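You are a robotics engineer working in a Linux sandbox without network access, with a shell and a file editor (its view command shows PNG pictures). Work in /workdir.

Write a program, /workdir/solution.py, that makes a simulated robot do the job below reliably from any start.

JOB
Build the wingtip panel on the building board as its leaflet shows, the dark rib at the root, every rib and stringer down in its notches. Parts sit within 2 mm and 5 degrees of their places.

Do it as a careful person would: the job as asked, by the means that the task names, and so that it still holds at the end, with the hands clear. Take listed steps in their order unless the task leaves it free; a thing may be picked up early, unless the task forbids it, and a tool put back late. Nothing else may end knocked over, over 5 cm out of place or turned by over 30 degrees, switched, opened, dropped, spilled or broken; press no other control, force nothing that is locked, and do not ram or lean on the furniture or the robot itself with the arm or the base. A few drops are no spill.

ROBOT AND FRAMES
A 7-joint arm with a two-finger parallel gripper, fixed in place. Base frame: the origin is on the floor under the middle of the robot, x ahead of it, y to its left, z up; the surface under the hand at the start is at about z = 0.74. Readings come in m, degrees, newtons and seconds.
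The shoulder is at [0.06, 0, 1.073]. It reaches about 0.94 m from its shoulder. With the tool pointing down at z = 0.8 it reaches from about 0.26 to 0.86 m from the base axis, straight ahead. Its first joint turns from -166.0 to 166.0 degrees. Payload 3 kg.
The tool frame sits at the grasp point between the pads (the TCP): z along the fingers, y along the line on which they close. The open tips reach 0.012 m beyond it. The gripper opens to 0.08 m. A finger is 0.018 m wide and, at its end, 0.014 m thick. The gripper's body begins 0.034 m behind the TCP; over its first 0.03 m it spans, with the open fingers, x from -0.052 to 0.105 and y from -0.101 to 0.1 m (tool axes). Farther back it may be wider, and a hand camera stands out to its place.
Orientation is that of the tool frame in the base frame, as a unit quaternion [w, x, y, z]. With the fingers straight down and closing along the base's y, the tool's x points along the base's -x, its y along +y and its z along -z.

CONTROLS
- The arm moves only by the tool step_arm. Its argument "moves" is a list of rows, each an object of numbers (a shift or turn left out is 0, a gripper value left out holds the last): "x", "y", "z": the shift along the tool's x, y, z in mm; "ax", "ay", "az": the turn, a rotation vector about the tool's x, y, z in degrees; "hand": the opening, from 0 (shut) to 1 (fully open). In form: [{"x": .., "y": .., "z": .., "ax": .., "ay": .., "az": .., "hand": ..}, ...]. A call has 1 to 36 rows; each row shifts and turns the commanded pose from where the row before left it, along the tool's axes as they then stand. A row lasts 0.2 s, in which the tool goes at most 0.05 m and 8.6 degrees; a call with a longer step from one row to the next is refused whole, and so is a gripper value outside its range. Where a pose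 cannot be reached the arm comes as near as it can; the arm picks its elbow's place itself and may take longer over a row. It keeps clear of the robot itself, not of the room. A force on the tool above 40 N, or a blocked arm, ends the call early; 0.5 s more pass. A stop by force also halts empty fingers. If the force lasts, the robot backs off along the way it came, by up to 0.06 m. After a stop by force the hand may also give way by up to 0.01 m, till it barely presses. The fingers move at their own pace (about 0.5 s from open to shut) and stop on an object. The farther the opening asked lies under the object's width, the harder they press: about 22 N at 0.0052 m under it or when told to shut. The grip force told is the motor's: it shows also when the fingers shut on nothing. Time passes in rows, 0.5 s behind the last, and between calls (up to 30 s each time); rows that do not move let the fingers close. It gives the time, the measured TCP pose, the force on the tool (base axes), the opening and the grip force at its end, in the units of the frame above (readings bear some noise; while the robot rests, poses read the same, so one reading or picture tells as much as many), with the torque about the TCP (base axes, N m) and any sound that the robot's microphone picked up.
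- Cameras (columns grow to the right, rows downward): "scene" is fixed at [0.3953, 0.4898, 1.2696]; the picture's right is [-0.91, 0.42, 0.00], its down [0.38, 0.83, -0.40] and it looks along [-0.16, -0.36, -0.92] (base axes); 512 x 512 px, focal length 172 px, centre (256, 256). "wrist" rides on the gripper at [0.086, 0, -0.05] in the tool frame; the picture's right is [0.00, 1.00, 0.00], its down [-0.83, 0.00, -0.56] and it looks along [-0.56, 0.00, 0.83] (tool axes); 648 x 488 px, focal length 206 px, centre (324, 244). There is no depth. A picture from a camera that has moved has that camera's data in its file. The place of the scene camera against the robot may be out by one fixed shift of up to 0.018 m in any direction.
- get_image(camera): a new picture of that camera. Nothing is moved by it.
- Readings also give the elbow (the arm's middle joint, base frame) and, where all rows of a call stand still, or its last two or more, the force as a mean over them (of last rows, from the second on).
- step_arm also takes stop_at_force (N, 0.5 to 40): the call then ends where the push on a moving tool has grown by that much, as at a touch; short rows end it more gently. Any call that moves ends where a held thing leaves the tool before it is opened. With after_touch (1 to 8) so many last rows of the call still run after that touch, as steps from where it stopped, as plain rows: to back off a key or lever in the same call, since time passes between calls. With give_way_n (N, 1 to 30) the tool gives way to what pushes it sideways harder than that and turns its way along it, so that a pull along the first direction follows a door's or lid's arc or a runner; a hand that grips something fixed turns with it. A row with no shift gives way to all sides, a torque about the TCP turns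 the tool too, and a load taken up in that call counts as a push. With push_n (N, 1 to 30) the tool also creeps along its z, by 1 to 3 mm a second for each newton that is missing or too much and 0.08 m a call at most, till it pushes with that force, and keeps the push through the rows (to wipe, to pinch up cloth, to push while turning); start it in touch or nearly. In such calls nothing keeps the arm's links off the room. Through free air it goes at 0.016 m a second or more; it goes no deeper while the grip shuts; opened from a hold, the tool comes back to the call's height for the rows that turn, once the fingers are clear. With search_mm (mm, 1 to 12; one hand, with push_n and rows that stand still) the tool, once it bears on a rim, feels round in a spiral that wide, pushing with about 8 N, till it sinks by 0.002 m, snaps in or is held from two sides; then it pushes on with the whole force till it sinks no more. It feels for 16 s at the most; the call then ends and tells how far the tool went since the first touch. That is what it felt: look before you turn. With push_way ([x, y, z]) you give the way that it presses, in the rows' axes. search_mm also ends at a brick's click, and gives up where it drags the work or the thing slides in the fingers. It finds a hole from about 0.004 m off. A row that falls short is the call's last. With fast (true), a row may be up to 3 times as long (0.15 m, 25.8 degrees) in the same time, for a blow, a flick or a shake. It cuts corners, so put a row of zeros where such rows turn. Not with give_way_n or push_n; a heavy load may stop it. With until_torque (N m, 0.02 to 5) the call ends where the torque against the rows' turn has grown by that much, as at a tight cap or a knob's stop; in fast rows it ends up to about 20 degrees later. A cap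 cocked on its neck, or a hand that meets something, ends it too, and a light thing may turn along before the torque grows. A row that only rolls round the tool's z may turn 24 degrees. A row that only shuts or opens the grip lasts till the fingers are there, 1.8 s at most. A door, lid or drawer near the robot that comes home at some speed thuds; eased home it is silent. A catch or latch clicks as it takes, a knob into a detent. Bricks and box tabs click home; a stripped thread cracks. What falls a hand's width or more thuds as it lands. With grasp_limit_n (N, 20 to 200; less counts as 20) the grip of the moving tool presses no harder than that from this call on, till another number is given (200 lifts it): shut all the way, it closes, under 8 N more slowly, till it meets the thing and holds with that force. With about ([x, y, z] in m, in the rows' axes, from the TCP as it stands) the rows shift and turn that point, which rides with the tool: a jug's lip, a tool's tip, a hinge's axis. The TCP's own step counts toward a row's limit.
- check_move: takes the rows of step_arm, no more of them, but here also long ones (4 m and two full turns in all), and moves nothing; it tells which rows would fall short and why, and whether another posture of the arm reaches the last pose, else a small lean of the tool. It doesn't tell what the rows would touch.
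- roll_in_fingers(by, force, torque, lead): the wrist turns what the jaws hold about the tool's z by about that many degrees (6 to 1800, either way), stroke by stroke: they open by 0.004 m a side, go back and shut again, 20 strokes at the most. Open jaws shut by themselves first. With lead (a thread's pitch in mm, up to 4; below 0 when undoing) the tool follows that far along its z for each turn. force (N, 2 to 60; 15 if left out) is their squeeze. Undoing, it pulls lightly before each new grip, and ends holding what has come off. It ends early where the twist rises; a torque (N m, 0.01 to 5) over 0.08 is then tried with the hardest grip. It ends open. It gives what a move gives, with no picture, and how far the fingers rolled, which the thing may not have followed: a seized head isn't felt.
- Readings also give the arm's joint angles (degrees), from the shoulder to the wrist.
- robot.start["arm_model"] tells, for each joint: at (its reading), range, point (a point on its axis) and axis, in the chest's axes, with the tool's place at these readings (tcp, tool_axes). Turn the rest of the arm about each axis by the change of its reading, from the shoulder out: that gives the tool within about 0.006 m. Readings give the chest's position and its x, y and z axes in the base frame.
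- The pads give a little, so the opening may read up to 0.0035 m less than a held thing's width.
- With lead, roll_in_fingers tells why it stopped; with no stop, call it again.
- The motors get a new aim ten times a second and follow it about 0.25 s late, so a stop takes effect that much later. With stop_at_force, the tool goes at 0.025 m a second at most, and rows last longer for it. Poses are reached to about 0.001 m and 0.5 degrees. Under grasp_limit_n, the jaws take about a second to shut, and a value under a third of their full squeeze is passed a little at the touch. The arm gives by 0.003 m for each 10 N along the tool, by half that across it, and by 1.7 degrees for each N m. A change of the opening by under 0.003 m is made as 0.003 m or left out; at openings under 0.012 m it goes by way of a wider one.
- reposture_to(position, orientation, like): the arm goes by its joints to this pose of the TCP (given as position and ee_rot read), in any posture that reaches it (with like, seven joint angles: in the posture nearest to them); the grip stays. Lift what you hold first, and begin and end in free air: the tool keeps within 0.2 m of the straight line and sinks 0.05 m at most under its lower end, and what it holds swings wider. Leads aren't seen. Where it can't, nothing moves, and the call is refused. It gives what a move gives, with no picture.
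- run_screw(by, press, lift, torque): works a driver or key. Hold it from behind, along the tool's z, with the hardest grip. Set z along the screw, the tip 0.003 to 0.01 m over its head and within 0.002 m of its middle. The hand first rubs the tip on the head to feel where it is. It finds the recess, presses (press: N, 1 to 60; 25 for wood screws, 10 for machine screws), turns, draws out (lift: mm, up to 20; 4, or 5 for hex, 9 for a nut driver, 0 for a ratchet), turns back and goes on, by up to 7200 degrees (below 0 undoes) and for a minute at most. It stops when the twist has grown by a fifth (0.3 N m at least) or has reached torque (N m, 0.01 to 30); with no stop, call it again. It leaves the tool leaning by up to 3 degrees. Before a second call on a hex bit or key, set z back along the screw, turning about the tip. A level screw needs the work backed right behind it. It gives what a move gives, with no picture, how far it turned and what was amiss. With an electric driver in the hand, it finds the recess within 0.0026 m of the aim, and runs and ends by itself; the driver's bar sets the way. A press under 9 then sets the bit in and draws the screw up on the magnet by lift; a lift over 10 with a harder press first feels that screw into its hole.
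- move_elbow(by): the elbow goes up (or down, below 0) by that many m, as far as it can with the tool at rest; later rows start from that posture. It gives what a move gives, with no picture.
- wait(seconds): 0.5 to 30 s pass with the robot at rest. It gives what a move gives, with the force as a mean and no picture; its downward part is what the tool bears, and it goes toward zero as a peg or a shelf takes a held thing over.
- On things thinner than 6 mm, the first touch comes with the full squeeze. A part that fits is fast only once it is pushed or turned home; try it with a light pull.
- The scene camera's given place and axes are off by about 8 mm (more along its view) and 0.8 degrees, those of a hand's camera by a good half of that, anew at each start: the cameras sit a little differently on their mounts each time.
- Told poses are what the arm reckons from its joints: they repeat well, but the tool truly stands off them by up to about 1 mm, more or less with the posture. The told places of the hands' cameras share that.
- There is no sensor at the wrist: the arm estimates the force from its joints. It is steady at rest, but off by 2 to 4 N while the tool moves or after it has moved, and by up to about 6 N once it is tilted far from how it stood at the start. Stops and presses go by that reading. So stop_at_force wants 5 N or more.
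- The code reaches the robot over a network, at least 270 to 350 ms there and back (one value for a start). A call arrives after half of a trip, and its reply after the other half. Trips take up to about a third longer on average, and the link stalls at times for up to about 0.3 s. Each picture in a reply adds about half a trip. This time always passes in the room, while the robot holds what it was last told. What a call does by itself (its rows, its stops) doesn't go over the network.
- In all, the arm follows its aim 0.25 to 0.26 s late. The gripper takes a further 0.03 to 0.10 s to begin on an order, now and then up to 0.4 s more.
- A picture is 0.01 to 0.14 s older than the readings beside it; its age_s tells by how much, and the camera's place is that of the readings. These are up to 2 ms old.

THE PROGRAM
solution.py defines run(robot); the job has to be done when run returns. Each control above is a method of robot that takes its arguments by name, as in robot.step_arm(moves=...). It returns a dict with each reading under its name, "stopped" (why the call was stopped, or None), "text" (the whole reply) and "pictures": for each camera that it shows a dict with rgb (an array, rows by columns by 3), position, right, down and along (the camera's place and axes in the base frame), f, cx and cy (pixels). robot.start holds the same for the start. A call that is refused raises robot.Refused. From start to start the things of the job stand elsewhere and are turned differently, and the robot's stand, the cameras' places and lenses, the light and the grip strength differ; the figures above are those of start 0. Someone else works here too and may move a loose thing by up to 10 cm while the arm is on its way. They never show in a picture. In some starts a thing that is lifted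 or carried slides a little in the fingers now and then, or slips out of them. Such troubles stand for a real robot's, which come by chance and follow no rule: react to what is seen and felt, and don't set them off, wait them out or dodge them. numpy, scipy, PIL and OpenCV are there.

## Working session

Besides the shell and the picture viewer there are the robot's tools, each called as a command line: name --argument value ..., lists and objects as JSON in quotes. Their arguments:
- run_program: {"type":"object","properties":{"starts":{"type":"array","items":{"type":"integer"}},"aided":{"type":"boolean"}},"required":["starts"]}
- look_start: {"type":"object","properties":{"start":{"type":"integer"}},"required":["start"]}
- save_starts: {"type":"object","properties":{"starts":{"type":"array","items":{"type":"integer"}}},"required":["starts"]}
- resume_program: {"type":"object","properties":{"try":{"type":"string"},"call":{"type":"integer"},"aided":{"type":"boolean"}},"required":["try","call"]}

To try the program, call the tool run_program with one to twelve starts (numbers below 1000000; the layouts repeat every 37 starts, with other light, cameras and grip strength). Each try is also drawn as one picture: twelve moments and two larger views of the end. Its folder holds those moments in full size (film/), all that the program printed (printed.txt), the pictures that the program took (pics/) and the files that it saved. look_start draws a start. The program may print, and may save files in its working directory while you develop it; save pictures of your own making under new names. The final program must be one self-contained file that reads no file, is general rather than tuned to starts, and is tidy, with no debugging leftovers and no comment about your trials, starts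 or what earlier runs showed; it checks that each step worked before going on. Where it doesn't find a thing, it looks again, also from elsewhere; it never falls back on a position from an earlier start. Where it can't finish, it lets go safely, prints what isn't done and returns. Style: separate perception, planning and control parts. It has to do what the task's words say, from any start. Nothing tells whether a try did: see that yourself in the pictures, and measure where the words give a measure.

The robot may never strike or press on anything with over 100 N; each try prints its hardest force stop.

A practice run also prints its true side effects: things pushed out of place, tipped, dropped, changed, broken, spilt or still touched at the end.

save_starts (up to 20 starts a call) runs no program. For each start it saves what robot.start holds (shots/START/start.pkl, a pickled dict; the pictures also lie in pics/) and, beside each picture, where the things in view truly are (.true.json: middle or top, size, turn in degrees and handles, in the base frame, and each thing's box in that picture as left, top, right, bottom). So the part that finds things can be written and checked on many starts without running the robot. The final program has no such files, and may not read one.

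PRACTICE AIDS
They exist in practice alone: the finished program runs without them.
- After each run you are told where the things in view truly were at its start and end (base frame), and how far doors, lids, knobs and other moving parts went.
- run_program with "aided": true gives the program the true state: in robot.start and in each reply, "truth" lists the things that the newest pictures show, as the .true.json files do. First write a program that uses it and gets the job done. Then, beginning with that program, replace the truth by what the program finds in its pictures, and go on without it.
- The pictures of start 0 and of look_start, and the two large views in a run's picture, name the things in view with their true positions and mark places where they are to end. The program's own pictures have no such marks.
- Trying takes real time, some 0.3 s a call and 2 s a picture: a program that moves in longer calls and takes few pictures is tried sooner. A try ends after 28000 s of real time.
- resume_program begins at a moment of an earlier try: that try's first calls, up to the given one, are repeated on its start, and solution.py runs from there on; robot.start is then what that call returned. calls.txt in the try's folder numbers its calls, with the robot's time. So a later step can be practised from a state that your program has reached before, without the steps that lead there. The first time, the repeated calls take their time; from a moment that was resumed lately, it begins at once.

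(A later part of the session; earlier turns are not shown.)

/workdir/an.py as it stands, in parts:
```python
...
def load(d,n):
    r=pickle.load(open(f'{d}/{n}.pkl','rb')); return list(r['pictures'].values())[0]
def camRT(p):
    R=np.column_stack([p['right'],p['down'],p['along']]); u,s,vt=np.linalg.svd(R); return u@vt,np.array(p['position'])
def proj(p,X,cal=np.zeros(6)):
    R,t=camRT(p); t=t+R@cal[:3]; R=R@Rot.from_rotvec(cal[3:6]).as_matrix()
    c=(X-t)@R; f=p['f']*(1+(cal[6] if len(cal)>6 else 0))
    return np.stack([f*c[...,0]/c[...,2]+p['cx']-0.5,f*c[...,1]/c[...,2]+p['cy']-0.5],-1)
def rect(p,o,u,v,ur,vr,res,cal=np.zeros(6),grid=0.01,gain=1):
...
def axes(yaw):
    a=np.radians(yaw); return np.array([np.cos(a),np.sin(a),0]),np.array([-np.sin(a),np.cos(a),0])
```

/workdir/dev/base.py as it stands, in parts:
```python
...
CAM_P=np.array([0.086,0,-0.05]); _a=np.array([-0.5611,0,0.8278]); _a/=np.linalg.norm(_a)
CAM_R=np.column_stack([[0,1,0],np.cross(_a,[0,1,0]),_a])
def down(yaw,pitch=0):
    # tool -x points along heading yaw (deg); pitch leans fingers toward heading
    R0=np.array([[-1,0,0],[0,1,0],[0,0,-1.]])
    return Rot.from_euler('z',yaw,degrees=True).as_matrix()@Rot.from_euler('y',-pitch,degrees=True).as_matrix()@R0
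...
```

```bash
cd /workdir; cat > mot.py <<'E'
import pickle,numpy as np,sys,glob
sys.path.insert(0,'dev'); from base import *
np.set_printoptions(suppress=True,linewidth=200,precision=2)
log=pickle.load(open(sorted(glob.glob('runs/*/log.pkl'))[-1],'rb'))
C0=log[0][2][0]; R0=down(51)@Rot.from_rotvec(np.radians([-0.21,-0.1,-0.18])).as_matrix()
pc=np.array([0.38,0.40,0.86]); Rc=down(51); pp=log[0][1]; Rp=R0
for rows,p,c,t in log[1:]:
    for r in rows:
        pc=pc+Rc@np.array([r.get(k,0) for k in 'xyz'])/1000; Rc=Rc@Rot.from_rotvec(np.radians([r.get(k,0) for k in('ax','ay','az')])).as_matrix()
    s=f"{np.array(list(rows[0].values()))} dp tool {Rc.T@(p-pp)*1000} base {(p-pp)*1000} |{np.linalg.norm(p-pp)*1000:.2f}| err {Rc.T@(p-pc)*1000}"
    if c is not None:
        R=c[0]@C0.T@R0; d=np.degrees(Rot.from_matrix(Rp.T@R).as_rotvec()); s+=f" dR {d} |{np.linalg.norm(d):.2f}| err {np.degrees(Rot.from_matrix(Rc.T@R).as_rotvec())}"; Rp=R
    pp=p; print(s)
E
python3 mot.py | cut -c1-190
```

```text
[2.09] dp tool [0. 0. 0.] base [0. 0. 0.] |0.00| err [ 0.09 -0.35  0.  ] dR [0.02 0.   2.21] |2.21| err [-0.2  -0.09 -0.06]
[-1.17] dp tool [-0.06 -0.08  0.  ] base [0.1 0.  0. ] |0.10| err [ 0.04 -0.42  0.  ] dR [-0.02 -0.01 -1.02] |1.02| err [-0.22 -0.1   0.1 ]
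[0.6] dp tool [0. 0. 0.] base [0. 0. 0.] |0.00| err [ 0.03 -0.42  0.  ] dR [0.02 0.   0.53] |0.53| err [-0.2  -0.1   0.02]
[-0.54] dp tool [0. 0. 0.] base [0. 0. 0.] |0.00| err [ 0.04 -0.42  0.  ] dR [ 0.    0.   -0.52] |0.52| err [-0.2  -0.1   0.04]
[2.53] dp tool [0. 0. 0.] base [0. 0. 0.] |0.00| err [ 0.02 -0.42  0.  ] dR [-0.   -0.02  2.27] |2.27| err [-0.21 -0.11 -0.23]
[-2.78] dp tool [ 0.   0.  -0.1] base [0.  0.  0.1] |0.10| err [ 0.04 -0.42 -0.1 ] dR [ 0.01  0.03 -2.79] |2.79| err [-0.19 -0.09 -0.23]
[2.02] dp tool [0. 0. 0.] base [0. 0. 0.] |0.00| err [ 0.02 -0.42 -0.1 ] dR [-0.02 -0.01  2.02] |2.02| err [-0.21 -0.1  -0.23]
[-2.32] dp tool [-0.08  0.06  0.  ] base [0.  0.1 0. ] |0.10| err [-0.04 -0.36 -0.1 ] dR [ 0.01 -0.   -2.24] |2.24| err [-0.19 -0.11 -0.15]
[1.86] dp tool [0. 0. 0.] base [0. 0. 0.] |0.00| err [-0.05 -0.36 -0.1 ] dR [-0.01 -0.02  1.96] |1.96| err [-0.21 -0.12 -0.05]
[-2.84] dp tool [0. 0. 0.] base [0. 0. 0.] |0.00| err [-0.03 -0.36 -0.1 ] dR [-0.01 -0.   -2.79] |2.79| err [-0.21 -0.13  0.  ]
[2.54] dp tool [-0.07 -0.08  0.  ] base [0.1 0.  0. ] |0.10| err [-0.11 -0.43 -0.1 ] dR [0.02 0.01 2.24] |2.24| err [-0.19 -0.12 -0.3 ]
[-0.51] dp tool [0. 0. 0.] base [0. 0. 0.] |0.00| err [-0.11 -0.43 -0.1 ] dR [-0.  0. -0.] |0.00| err [-0.19 -0.12  0.21]
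[2.64] dp tool [ 0.07 -0.07  0.  ] base [ 0.  -0.1  0. ] |0.10| err [-0.05 -0.5  -0.1 ] dR [ 0.   -0.01  2.19] |2.19| err [-0.19 -0.12 -0.25]
[-0.58] dp tool [-0.07 -0.07  0.  ] base [0.1 0.  0. ] |0.10| err [-0.12 -0.57 -0.1 ] dR [-0.    0.   -0.48] |0.48| err [-0.2  -0.12 -0.14]
[2.32] dp tool [0.35 0.78 0.  ] base [-0.8  0.3  0. ] |0.85| err [ 0.21  0.21 -0.1 ] dR [ 0.01 -0.03  2.21] |2.21| err [-0.19 -0.15 -0.26]
[-0.94] dp tool [-0.06 -0.35  0.1 ] base [ 0.3 -0.2 -0.1] |0.37| err [ 0.14 -0.14  0.  ] dR [-0.    0.   -0.51] |0.51| err [-0.19 -0.15  0.17]
[2.66] dp tool [0. 0. 0.] base [0. 0. 0.] |0.00| err [ 0.14 -0.15  0.  ] dR [ 0.   -0.01  2.57] |2.57| err [-0.2  -0.15  0.08]
[-1.85] dp tool [-0.07 -0.07  0.  ] base [0.1 0.  0. ] |0.10| err [ 0.07 -0.21  0.  ] dR [ 0.01  0.03 -1.87] |1.87| err [-0.18 -0.13  0.06]
[1.25] dp tool [0.   0.14 0.  ] base [-0.1  0.1  0. ] |0.14| err [ 0.07 -0.07  0.  ] dR [-0.   -0.02  1.02] |1.02| err [-0.19 -0.15 -0.17]
[-1.56] dp tool [ 0.   -0.14  0.  ] base [ 0.1 -0.1  0. ] |0.14| err [ 0.07 -0.21  0.  ] dR [-0.01 -0.   -1.51] |1.51| err [-0.2  -0.15 -0.12]
[1.14] dp tool [ 1.06  0.51 -0.1 ] base [-1.1 -0.4  0.1] |1.17| err [-0.01  0.29 -0.1 ] dR [ 0.01 -0.   -0.01] |0.01| err [-0.19 -0.16 -0.13]
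[-1.62] dp tool [-1.48 -0.51  0.  ] base [1.4 0.7 0. ] |1.57| err [ 0.13 -0.22 -0.1 ]
[4.35] dp tool [ 4.88 -0.16  0.5 ] base [-3.3 -3.6 -0.5] |4.91| err [ 0.66 -0.38  0.4 ]
[-4.24] dp tool [-4.96  0.52 -0.4 ] base [3.1 3.9 0.4] |5.00| err [-0.06  0.14  0.  ]
[4.08] dp tool [ 4.17 -0.17  0.2 ] base [-2.8 -3.1 -0.2] |4.18| err [ 0.03 -0.03  0.2 ]
[-2.92] dp tool [-2.62 -0.1   0.1 ] base [ 1.9  1.8 -0.1] |2.62| err [ 0.34 -0.13  0.3 ] dR [ 0. -0.  0.] |0.01| err [-0.19 -0.16 -0.12]
[5.99] dp tool [5.65 0.34 0.  ] base [-4.2 -3.8  0. ] |5.66| err [0.   0.21 0.3 ]
[-5.9] dp tool [-5.58 -0.27 -0.3 ] base [4.1 3.8 0.3] |5.60| err [ 0.32 -0.06  0.  ]
[4.43] dp tool [4.31 0.54 0.4 ] base [-3.4 -2.7 -0.4] |4.36| err [0.21 0.48 0.4 ]
[-4.25] dp tool [-5.01 -0.69 -0.4 ] base [4.  3.1 0.4] |5.08| err [-0.56 -0.21  0.  ]
[4.44] dp tool [0.73 4.89 0.3 ] base [-4.   2.9 -0.3] |4.95| err [0.17 0.24 0.3 ] dR [0.   0.02 0.01] |0.02| err [-0.19 -0.14 -0.12]
[-2.94] dp tool [ 0.17 -3.11  0.2 ] base [ 2.1 -2.3 -0.2] |3.12| err [0.35 0.07 0.5 ]
[1.68] dp tool [-0.44  1.41 -0.1 ] base [-0.7  1.3  0.1] |1.48| err [-0.09 -0.19  0.4 ]
[-4.61] dp tool [-0.31 -4.74 -0.2 ] base [ 3.6 -3.1  0.2] |4.75| err [-0.4  -0.33  0.2 ]
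[3.63] dp tool [0.24 4.1  0.2 ] base [-3.1  2.7 -0.2] |4.12| err [-0.16  0.15  0.4 ]
[-2.55] dp tool [ 0.03 -2.55 -0.1 ] base [ 1.8 -1.8  0.1] |2.55| err [-0.13  0.16  0.3 ] dR [-0.01  0.01  0.01] |0.02| err [-0.2  -0.14 -0.11]
[3.43] dp tool [0.6  3.19 0.  ] base [-2.7  1.8  0. ] |3.24| err [ 0.47 -0.08  0.3 ]
[-5.45] dp tool [-0.3  -5.45  0.  ] base [ 4.1 -3.6  0. ] |5.46| err [ 0.17 -0.09  0.3 ]
[5.67] dp tool [ 0.16  5.59 -0.1 ] base [-4.1  3.8  0.1] |5.59| err [ 0.33 -0.17  0.2 ]
[-2.79] dp tool [-0.26 -2.27  0.1 ] base [ 1.8 -1.4 -0.1] |2.28| err [0.07 0.36 0.3 ]
[3.86] dp tool [ 0.21 -0.07  3.9 ] base [-0.1 -0.2 -3.9] |3.91| err [0.28 0.29 0.34] dR [ 0.02 -0.01 -0.02] |0.03| err [-0.18 -0.14 -0.13]
[-2.61] dp tool [ 0.07 -0.07 -2.9 ] base [ 0.  -0.1  2.9] |2.90| err [0.35 0.22 0.05]
[3.97] dp tool [-0.07  0.35  3.8 ] base [-0.2  0.3 -3.8] |3.82| err [ 0.28  0.57 -0.12]
[-2.69] dp tool [-0.07 -0.21 -2.1 ] base [ 0.2 -0.1  2.1] |2.11| err [0.21 0.36 0.47]
[2.96] dp tool [ 0.21 -0.07  2.7 ] base [-0.1 -0.2 -2.7] |2.71| err [0.42 0.29 0.21]
[-5.45] dp tool [-0.    0.14 -5.  ] base [-0.1  0.1  5. ] |5.00| err [0.42 0.43 0.66] dR [-0.01  0.01  0.01] |0.02| err [-0.19 -0.14 -0.11]
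[2.14] dp tool [-0.07  0.07  1.4 ] base [ 0.   0.1 -1.4] |1.40| err [ 0.35  0.5  -0.07]
[-4.12] dp tool [-0.07 -0.07 -3.4 ] base [0.1 0.  3.4] |3.40| err [0.28 0.43 0.64]
[1.42] dp tool [ 0.07 -0.07  1.1 ] base [ 0.  -0.1 -1.1] |1.10| err [0.35 0.36 0.32]
[-5.16] dp tool [ 0.28  0.14 -5.1 ] base [-0.3 -0.1  5.1] |5.11| err [0.63 0.5  0.39]
[ 1.07 -3.62 -0.01] dp tool [ 1.1  -3.74  0.1 ] base [ 1.9 -3.4 -0.1] |3.90| err [0.66 0.39 0.5 ]
[ 1.97 -3.87  1.19] dp tool [ 1.45 -3.8   1.1 ] base [ 1.7 -3.7 -1.1] |4.22| err [0.14 0.45 0.41]
[ 1.29  2.09 -3.55] dp tool [ 1.25  2.13 -3.9 ] base [-2.4  0.6  3.9] |4.62| err [0.11 0.5  0.07]
[-1.99 -1.31 -3.51] dp tool [-1.96 -1.58 -3.7 ] base [2.5 0.3 3.7] |4.48| err [ 0.13  0.23 -0.12]
[ 5.22 -1.49  0.99] dp tool [ 4.97 -2.07  0.6 ] base [-2.  -5.  -0.6] |5.42| err [-0.12 -0.35 -0.51]
[-0.78  4.75  3.96] dp tool [-0.41  5.3   4.4 ] base [-3.5  4.  -4.4] |6.90| err [ 0.25  0.2  -0.07]
[ 1.9  -6.61  0.16] dp tool [ 1.9  -6.49  0.6 ] base [ 3.3 -5.9 -0.6] |6.79| err [0.25 0.32 0.37]
[ 2.05  3.01 -1.85] dp tool [ 1.95  2.99 -1.7 ] base [-3.5  0.7  1.7] |3.95| err [0.15 0.3  0.53]
[ 5.47 -3.96 -1.98] dp tool [ 5.63 -4.26 -2.6 ] base [-0.9 -7.   2.6] |7.52| err [ 0.31  0.   -0.09]
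[2.81 0.15 6.01] dp tool [ 3.25 -0.11  6.3 ] base [-2.2 -2.4 -6.3] |7.09| err [ 0.76 -0.25  0.2 ]
[ 0.57 -1.9  -1.13] dp tool [ 0.16 -1.55 -1.  ] base [ 1.  -1.2  1. ] |1.85| err [0.35 0.09 0.34]
[-3.27 -3.83  1.89] dp tool [-3.5  -3.71  1.9 ] base [ 5.1 -0.1 -1.9] |5.44| err [0.13 0.21 0.34]
[ 1.74  3.88 -2.26] dp tool [ 1.66  3.41 -2.7 ] base [-3.6  1.2  2.7] |4.66| err [ 0.05 -0.26 -0.09]
[ 5.07 -0.86  4.72] dp tool [ 5.02 -0.16  4.8 ] base [-3.4 -3.7 -4.8] |6.95| err [ 0.    0.44 -0.01]
[-1.3  -2.21  0.75] dp tool [-1.1  -2.98  1.  ] base [ 2.9 -1.3 -1. ] |3.33| err [ 0.2  -0.33  0.24]
[ 3.09  0.48 -1.76] dp tool [ 2.4   0.87 -2.  ] base [-2.3 -1.1  2. ] |3.24| err [-0.5   0.06 -0.01]
[-4.02 -4.2   1.51] dp tool [-3.49 -4.7   1.2 ] base [ 5.8 -0.8 -1.2] |5.98| err [ 0.04 -0.44 -0.32]
[ 2.97 -0.49 -3.22] dp tool [ 2.9  0.1 -2.7] base [-2.1 -2.   2.7] |3.96| err [-0.03  0.15  0.21]
[ 2.62 -3.84 -2.14] dp tool [ 3.29 -4.07 -2.8 ] base [ 0.6 -5.2  2.8] |5.94| err [ 0.64 -0.07 -0.45]
[ 1.86 -6.75  1.16] dp tool [ 1.91 -6.77  1.5 ] base [ 3.5 -6.1 -1.5] |7.19| err [ 0.69 -0.09 -0.11]
[-1.74  0.33 -0.23] dp tool [-1.92  0.76  0.  ] base [0.8 1.9 0. ] |2.06| err [0.51 0.34 0.11]
[ 0.61  2.08 -2.28] dp tool [-0.02  1.84 -2.9 ] base [-1.3  1.3  2.9] |3.43| err [-0.11  0.09 -0.51]
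[4.26 2.18 2.53] dp tool [4.79 2.31 3.  ] base [-5.  -1.8 -3. ] |6.10| err [ 0.41  0.23 -0.04]
[3.49 2.36 2.53] dp tool [3.44 2.65 2.4 ] base [-4.3 -0.6 -2.4] |4.96| err [ 0.35  0.52 -0.17]
[ 0.23 -4.28 -0.41] dp tool [ 0.4  -4.31 -0.3 ] base [ 2.8 -3.3  0.3] |4.34| err [ 0.53  0.49 -0.07]
[-2.31 -4.27  0.78] dp tool [-2.78 -4.7   1.  ] base [ 5.3 -1.3 -1. ] |5.55| err [0.05 0.06 0.16]
[-1.71 -3.09 -3.13] dp tool [-1.46 -2.91 -3.2 ] base [ 3.1 -1.   3.2] |4.57| err [0.3  0.24 0.09]
[0.81 1.08 3.97] dp tool [0.13 0.85 3.7 ] base [-0.7  0.5 -3.7] |3.80| err [-0.37  0.01 -0.18]
[-0.04  3.13  4.21] dp tool [0.61 3.05 4.3 ] base [-2.6  1.7 -4.3] |5.30| err [ 0.28 -0.07 -0.09]
[ 3.45 -7.1   3.69] dp tool [ 3.61 -7.03  3.8 ] base [ 2.5 -7.5 -3.8] |8.77| err [ 0.43 -0.01  0.02]
[0.34 0.42 0.37] dp tool [-0.14  0.28 -0.2 ] base [-0.1  0.3  0.2] |0.37| err [ 0.29  0.27 -0.17] dR [0.25 0.42 0.49] |0.70| err [-0.27 -0.14  0.01]
[ 0.38  0.32 -0.36] dp tool [-0.   0.   0.1] base [ 0.   0.  -0.1] |0.10| err [ 0.29  0.27 -0.07] dR [ 0.26  0.45 -0.51] |0.72| err [-0.4  -0.01 -0.14]
[-1.9  -0.11 -0.8 ] dp tool [-0.06 -0.35 -0.11] base [ 0.3 -0.2  0.1] |0.37| err [ 0.23 -0.07 -0.17] dR [-1.78 -0.17 -0.52] |1.86| err [-0.27 -0.08  0.14]
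[ 1.08 -0.29  0.08] dp tool [0.07 0.07 0.  ] base [-0.1  0.   0. ] |0.10| err [ 0.29 -0.01 -0.17] dR [ 0.88 -0.49 -0.01] |1.01| err [-0.47 -0.27  0.05]
[-0.85 -0.51 -0.01] dp tool [0.35 0.08 0.1 ] base [-0.3 -0.2 -0.1] |0.37| err [ 0.65  0.07 -0.08] dR [-0.26 -0.42 -0.  ] |0.49| err [ 0.12 -0.18  0.06]
[-1.49  0.3  -0.11] dp tool [-0.85  0.27 -0.29] base [0.4 0.8 0.3] |0.94| err [-0.21  0.35 -0.36] dR [-1.9   0.39 -0.38] |1.97| err [-0.29 -0.09 -0.22]
[-1.19 -2.4   0.51] dp tool [ 0.64 -0.07  0.07] base [-0.4 -0.5 -0.1] |0.65| err [ 0.42  0.29 -0.27] dR [-1.31 -2.39  0.74] |2.83| err [-0.42 -0.08  0.02]
[-0.3  -0.53 -0.24] dp tool [ 0.01 -0.15  0.09] base [ 0.1 -0.1 -0.1] |0.17| err [ 0.42  0.15 -0.19] dR [-0.22 -0.41 -0.02] |0.46| err [-0.34  0.04  0.24]
[ 1.82 -0.05  0.09] dp tool [-0.06 -0.22  0.1 ] base [ 0.2 -0.1 -0.1] |0.24| err [ 0.36 -0.07 -0.1 ] dR [ 1.87 -0.36 -0.27] |1.92| err [-0.28 -0.26 -0.11]
[-1.49  1.65  0.92] dp tool [-0.35  0.2   0.12] base [ 0.1  0.4 -0.1] |0.42| err [0.01 0.13 0.03] dR [-1.45  1.71  0.98] |2.45| err [-0.25 -0.19 -0.06]
[1.07 0.05 0.92] dp tool [-0.08 -0.21 -0.11] base [ 0.2 -0.1  0.1] |0.24| err [-0.06 -0.08 -0.08] dR [ 1.12 -0.18  1.01] |1.52| err [-0.2  -0.41  0.03]
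[ 0.37  0.61 -0.15] dp tool [ 0.64 -0.08  0.09] base [-0.4 -0.5 -0.1] |0.65| err [ 0.57 -0.16  0.01] dR [ 0.45  0.78 -0.51] |1.04| err [-0.12 -0.25 -0.33]
[-1.47  1.03 -1.93] dp tool [-0.01  0.72 -0.15] base [-0.5  0.5  0.2] |0.73| err [ 0.56  0.58 -0.13] dR [-1.66  0.94 -1.66] |2.53| err [-0.29 -0.33 -0.06]
[-0.24 -0.2  -1.04] dp tool [ 0.08 -0.22  0.09] base [ 0.1 -0.2 -0.1] |0.24| err [ 0.63  0.37 -0.05] dR [ 0.02  0.08 -0.99] |0.99| err [-0.03 -0.05 -0.01]
[ 0.61 -0.2  -0.44] dp tool [-0.54 -0.59 -0.03] base [0.8 0.  0. ] |0.80| err [ 0.09 -0.22 -0.09] dR [ 0.45 -0.19 -0.52] |0.72| err [-0.19 -0.05 -0.09]
[ 0.52 -0.48  1.39] dp tool [ 0.5  -0.07  0.19] base [-0.3 -0.4 -0.2] |0.54| err [ 0.58 -0.29  0.11] dR [ 0.19 -0.76  1.36] |1.57| err [-0.52 -0.32 -0.12]
[ 0.35 -0.47 -1.94] dp tool [-0.15  0.14 -0.09] base [0.  0.2 0.1] |0.22| err [ 0.44 -0.13  0.01] dR [ 0.73 -0.28 -1.74] |1.91| err [-0.13 -0.15  0.08]
[-1.31  1.09 -0.05] dp tool [-0.18 -0.5  -0.13] base [ 0.5 -0.2  0.1] |0.55| err [ 0.26 -0.63 -0.12] dR [-1.53  0.78 -0.29] |1.74| err [-0.35 -0.45 -0.17]
[-0.28  1.64 -1.28] dp tool [0.27 0.94 0.17] base [-0.9  0.4 -0.1] |0.99| err [0.55 0.31 0.06] dR [-0.25  1.88 -0.9 ] |2.10| err [-0.31 -0.22  0.19]
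[-0.59 -0.47  0.59] dp tool [-0.07 -0.08 -0.01] base [0.1 0.  0. ] |0.10| err [0.49 0.23 0.05] dR [-0.67 -0.31  0.48] |0.88| err [-0.4  -0.05  0.09]
```

```bash
cd /workdir; python3 - <<'E'
from an import *
cal=np.r_[np.array([-0.5,-2.3,-1.6])/1000,np.radians([0.29,-0.41,0.14])]
D='runs/006_start1'
z=np.array([0,0,1.])
u,v=axes(56); o=np.array([0.598,0.14,0])
a=rect(load('runs/005_start1','p20'),o-u*0.158+z*0.754,-v,z,(-0.09,0.0),(-0.004,0.026),0.00005,cal,grid=0.005,gain=2)
b=rect(load(D,'p18'),o-u*0.158+z*0.754,-v,z,(-0.09,0.0),(-0.004,0.026),0.00005,cal,grid=0.005,gain=2)
u,v=axes(-38.98); o=np.array([0.361,0.3966,0.765])
cs=[rect(load(D,n),o,u,v,(0.145,0.175),(y-0.02,y+0.02),0.00005,cal,grid=0.005,gain=1.7) for n,y in(('p03',0.0215),('p04',0.0755),('p05',-0.0725))]
c=np.hstack([x[:800,:600] for x in cs])
cv2.imwrite('v/a.png',np.vstack([a[:,:1800],b[:,:1800],c]))
# leaflet corners
def ray(p,q):
    R,t=camRT(p); t=t+R@cal[:3]; R=R@Rot.from_rotvec(cal[3:6]).as_matrix(); d=R@[(q[0]-323.5)/206,(q[1]-243.5)/206,1]; return t,d/np.linalg.norm(d)
def tri(obs):
    A=np.zeros((3,3));b=np.zeros(3)
    for n,q in obs:
        t,d=ray(load('runs/004_start1',n),q); M=np.eye(3)-np.outer(d,d); A+=M;b+=M@t
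    return np.linalg.solve(A,b)
f=np.array([1,1,0])/2**.5
for obs in ([('leaf0',(172,143)),('leaf2',(34,35)),('leaf3',(146,33)),('leaf4',(246,33))],[('leaf0',(488,137)),('leaf1',(405,29)),('leaf2',(513,30)),('leaf3',(631,28))],[('leaf3',(122,390)),('leaf4',(240,392))],[('leaf1',(418,390)),('leaf2',(537,395))]):
    X=tri(obs); print(X.round(4),((X-[0.553,0.594,0])@f).round(4))
E
```

```text
[0.6323 0.3806 0.747 ] -0.0949
[0.3351 0.6753 0.7465] -0.0966
[0.7404 0.4878 1.0054] 0.0574
[0.4404 0.7813 1.0051] 0.0528
```

View /workdir/v/a.png

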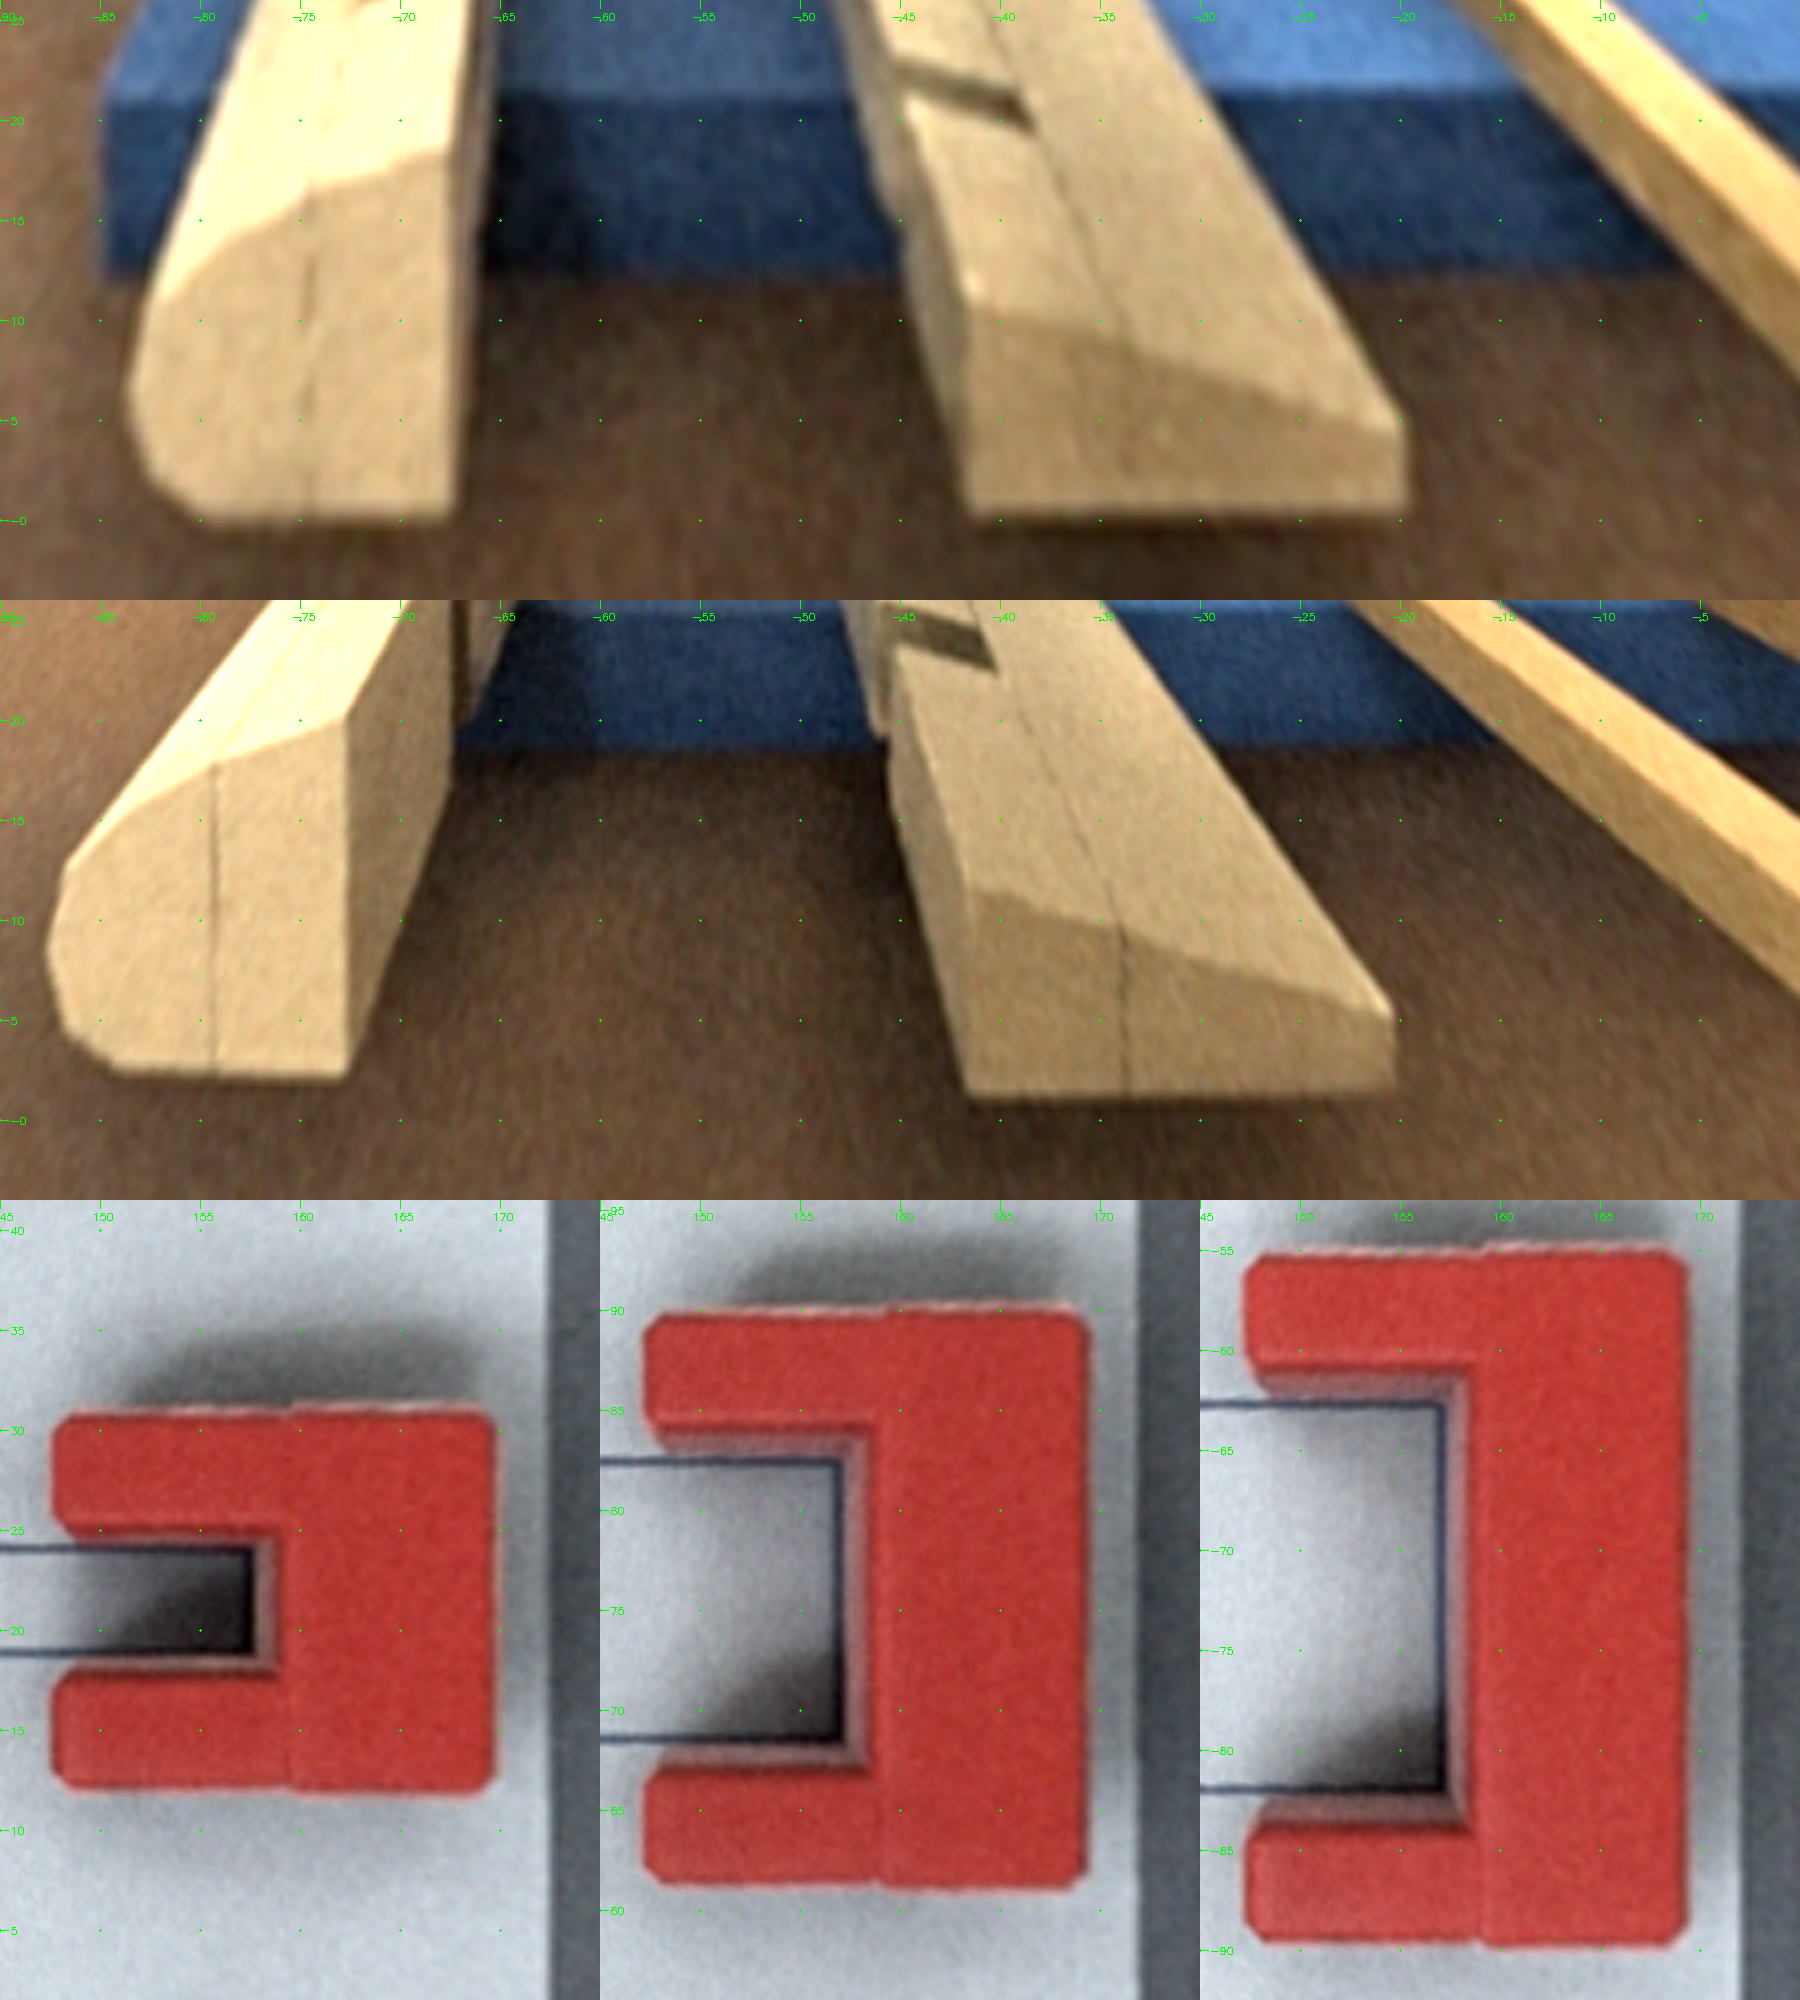

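```bash
cd /workdir; python3 - <<'E'
from an import *
import sys; sys.path.insert(0,'dev')
np.set_printoptions(suppress=True,linewidth=200,precision=4)
for i in (0,1,2,8,20,33):
    s=pickle.load(open(f'shots/{i}/start.pkl','rb')); p=s['pictures']['wrist']; m=s['arm_model']
    Rt=np.array(m['tool_axes']).T; Rc=np.array(s['chest axes']).T; R,t=camRT(p)
    print(i,(Rc@Rt).T@(t-s['position']),((Rc@Rt).T@R)[:,2],p['cx'],p['cy'],p['rgb'].shape,m['range'][6])
# finger outline on the plane x=+9 mm
cal=np.r_[np.array([-0.5,-2.3,-1.6])/1000,np.radians([0.29,-0.41,0.14])]
p=load('runs/006_start1','p21'); R,t=camRT(p)
from base import CAM_R,CAM_P
Rt=R@CAM_R.T; o=t-Rt@CAM_P
a=rect(p,o+Rt[:,0]*0.009,Rt[:,1],-Rt[:,2],(0.02,0.09),(-0.02,0.04),0.0001,cal,gain=1.8,grid=0.005)
b=rect(p,o+Rt[:,1]*0.04,Rt[:,0],-Rt[:,2],(-0.035,0.035),(-0.02,0.04),0.0001,cal,gain=1.8,grid=0.005)
cv2.imwrite('v/a.png',np.hstack([a[:600],b[:600]]))
# colours
for i in range(0,37,3):
    s=pickle.load(open(f'shots/{i}/start.pkl','rb')); out=f'{i}'
    for c in('scene','wrist'):
        p=s['pictures'][c]; T=json.load(open(f'shots/{i}/pics/000_scene.true.json'))['things']; b=[t for t in T if t['name']=='building board']
        if not b: continue
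        b=b[0]; u,v=axes(b['yaw']); o=np.array(b['centre'])
        for X in (o,o-v*0.135-[0,0,0.012]):
            q=proj(p,X).round().astype(int)
            if 3<q[0]<p['rgb'].shape[1]-3 and 3<q[1]<430: out+=f" {c[0]} {np.median(p['rgb'][q[1]-3:q[1]+4,q[0]-3:q[0]+4].reshape(-1,3),0)}"
    print(out)
E
```

```text
0 [ 0.0865  0.0016 -0.051 ] [-0.5622 -0.      0.827 ] 324.0 244.0 (488, 648, 3) [-209.0, 119.0]
1 [ 0.0867  0.001  -0.0514] [-0.5636 -0.0007  0.826 ] 324.0 244.0 (488, 648, 3) [-209.0, 119.0]
2 [ 0.0868 -0.0012 -0.0509] [-0.5626 -0.0007  0.8267] 324.0 244.0 (488, 648, 3) [-209.0, 119.0]
8 [ 0.0864  0.0008 -0.0506] [-0.5609 -0.0011  0.8279] 324.0 244.0 (488, 648, 3) [-209.0, 119.0]
20 [ 0.0869 -0.0008 -0.0507] [-0.562  -0.0007  0.8271] 324.0 244.0 (488, 648, 3) [-209.0, 119.0]
33 [ 0.0852 -0.0006 -0.0509] [-0.5629  0.0004  0.8265] 324.0 244.0 (488, 648, 3) [-209.0, 119.0]
0 s [176. 188. 199.] s [105.  89.  80.] w [206. 203. 205.]
3 s [163. 167. 172.] s [94. 75. 60.] w [186. 190. 191.] w [108.  81.  59.]
6 s [155. 160. 164.] s [95. 75. 61.] w [153. 159. 166.] w [92. 70. 54.]
9 s [145. 141. 144.] s [71. 49. 33.] w [178. 182. 187.] w [82. 61. 45.]
12 s [214. 228. 246.] s [112.  91.  76.] w [207. 208. 215.] w [104.  77.  61.]
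15 s [182. 187. 197.] s [76. 56. 41.] w [203. 210. 221.] w [119.  91.  71.]
18 s [141. 143. 146.] s [131. 123. 116.] w [144. 152. 159.] w [72. 55. 42.]
21 s [183. 184. 190.] s [106.  79.  60.] w [193. 193. 199.] w [110.  78.  53.]
24 s [193. 193. 198.] s [125.  99.  83.] w [208. 221. 229.] w [126.  98.  71.]
27 s [194. 205. 213.] s [118.  96.  78.]
30 s [202. 207. 217.] s [112.  86.  70.] w [199. 203. 210.] w [105.  78.  57.]
33 s [211. 218. 223.] s [116.  86.  61.] w [225. 232. 238.] w [128.  95.  66.]
36 s [141. 147. 153.] s [85. 71. 62.] w [136. 142. 147.] w [87. 69. 56.]
```

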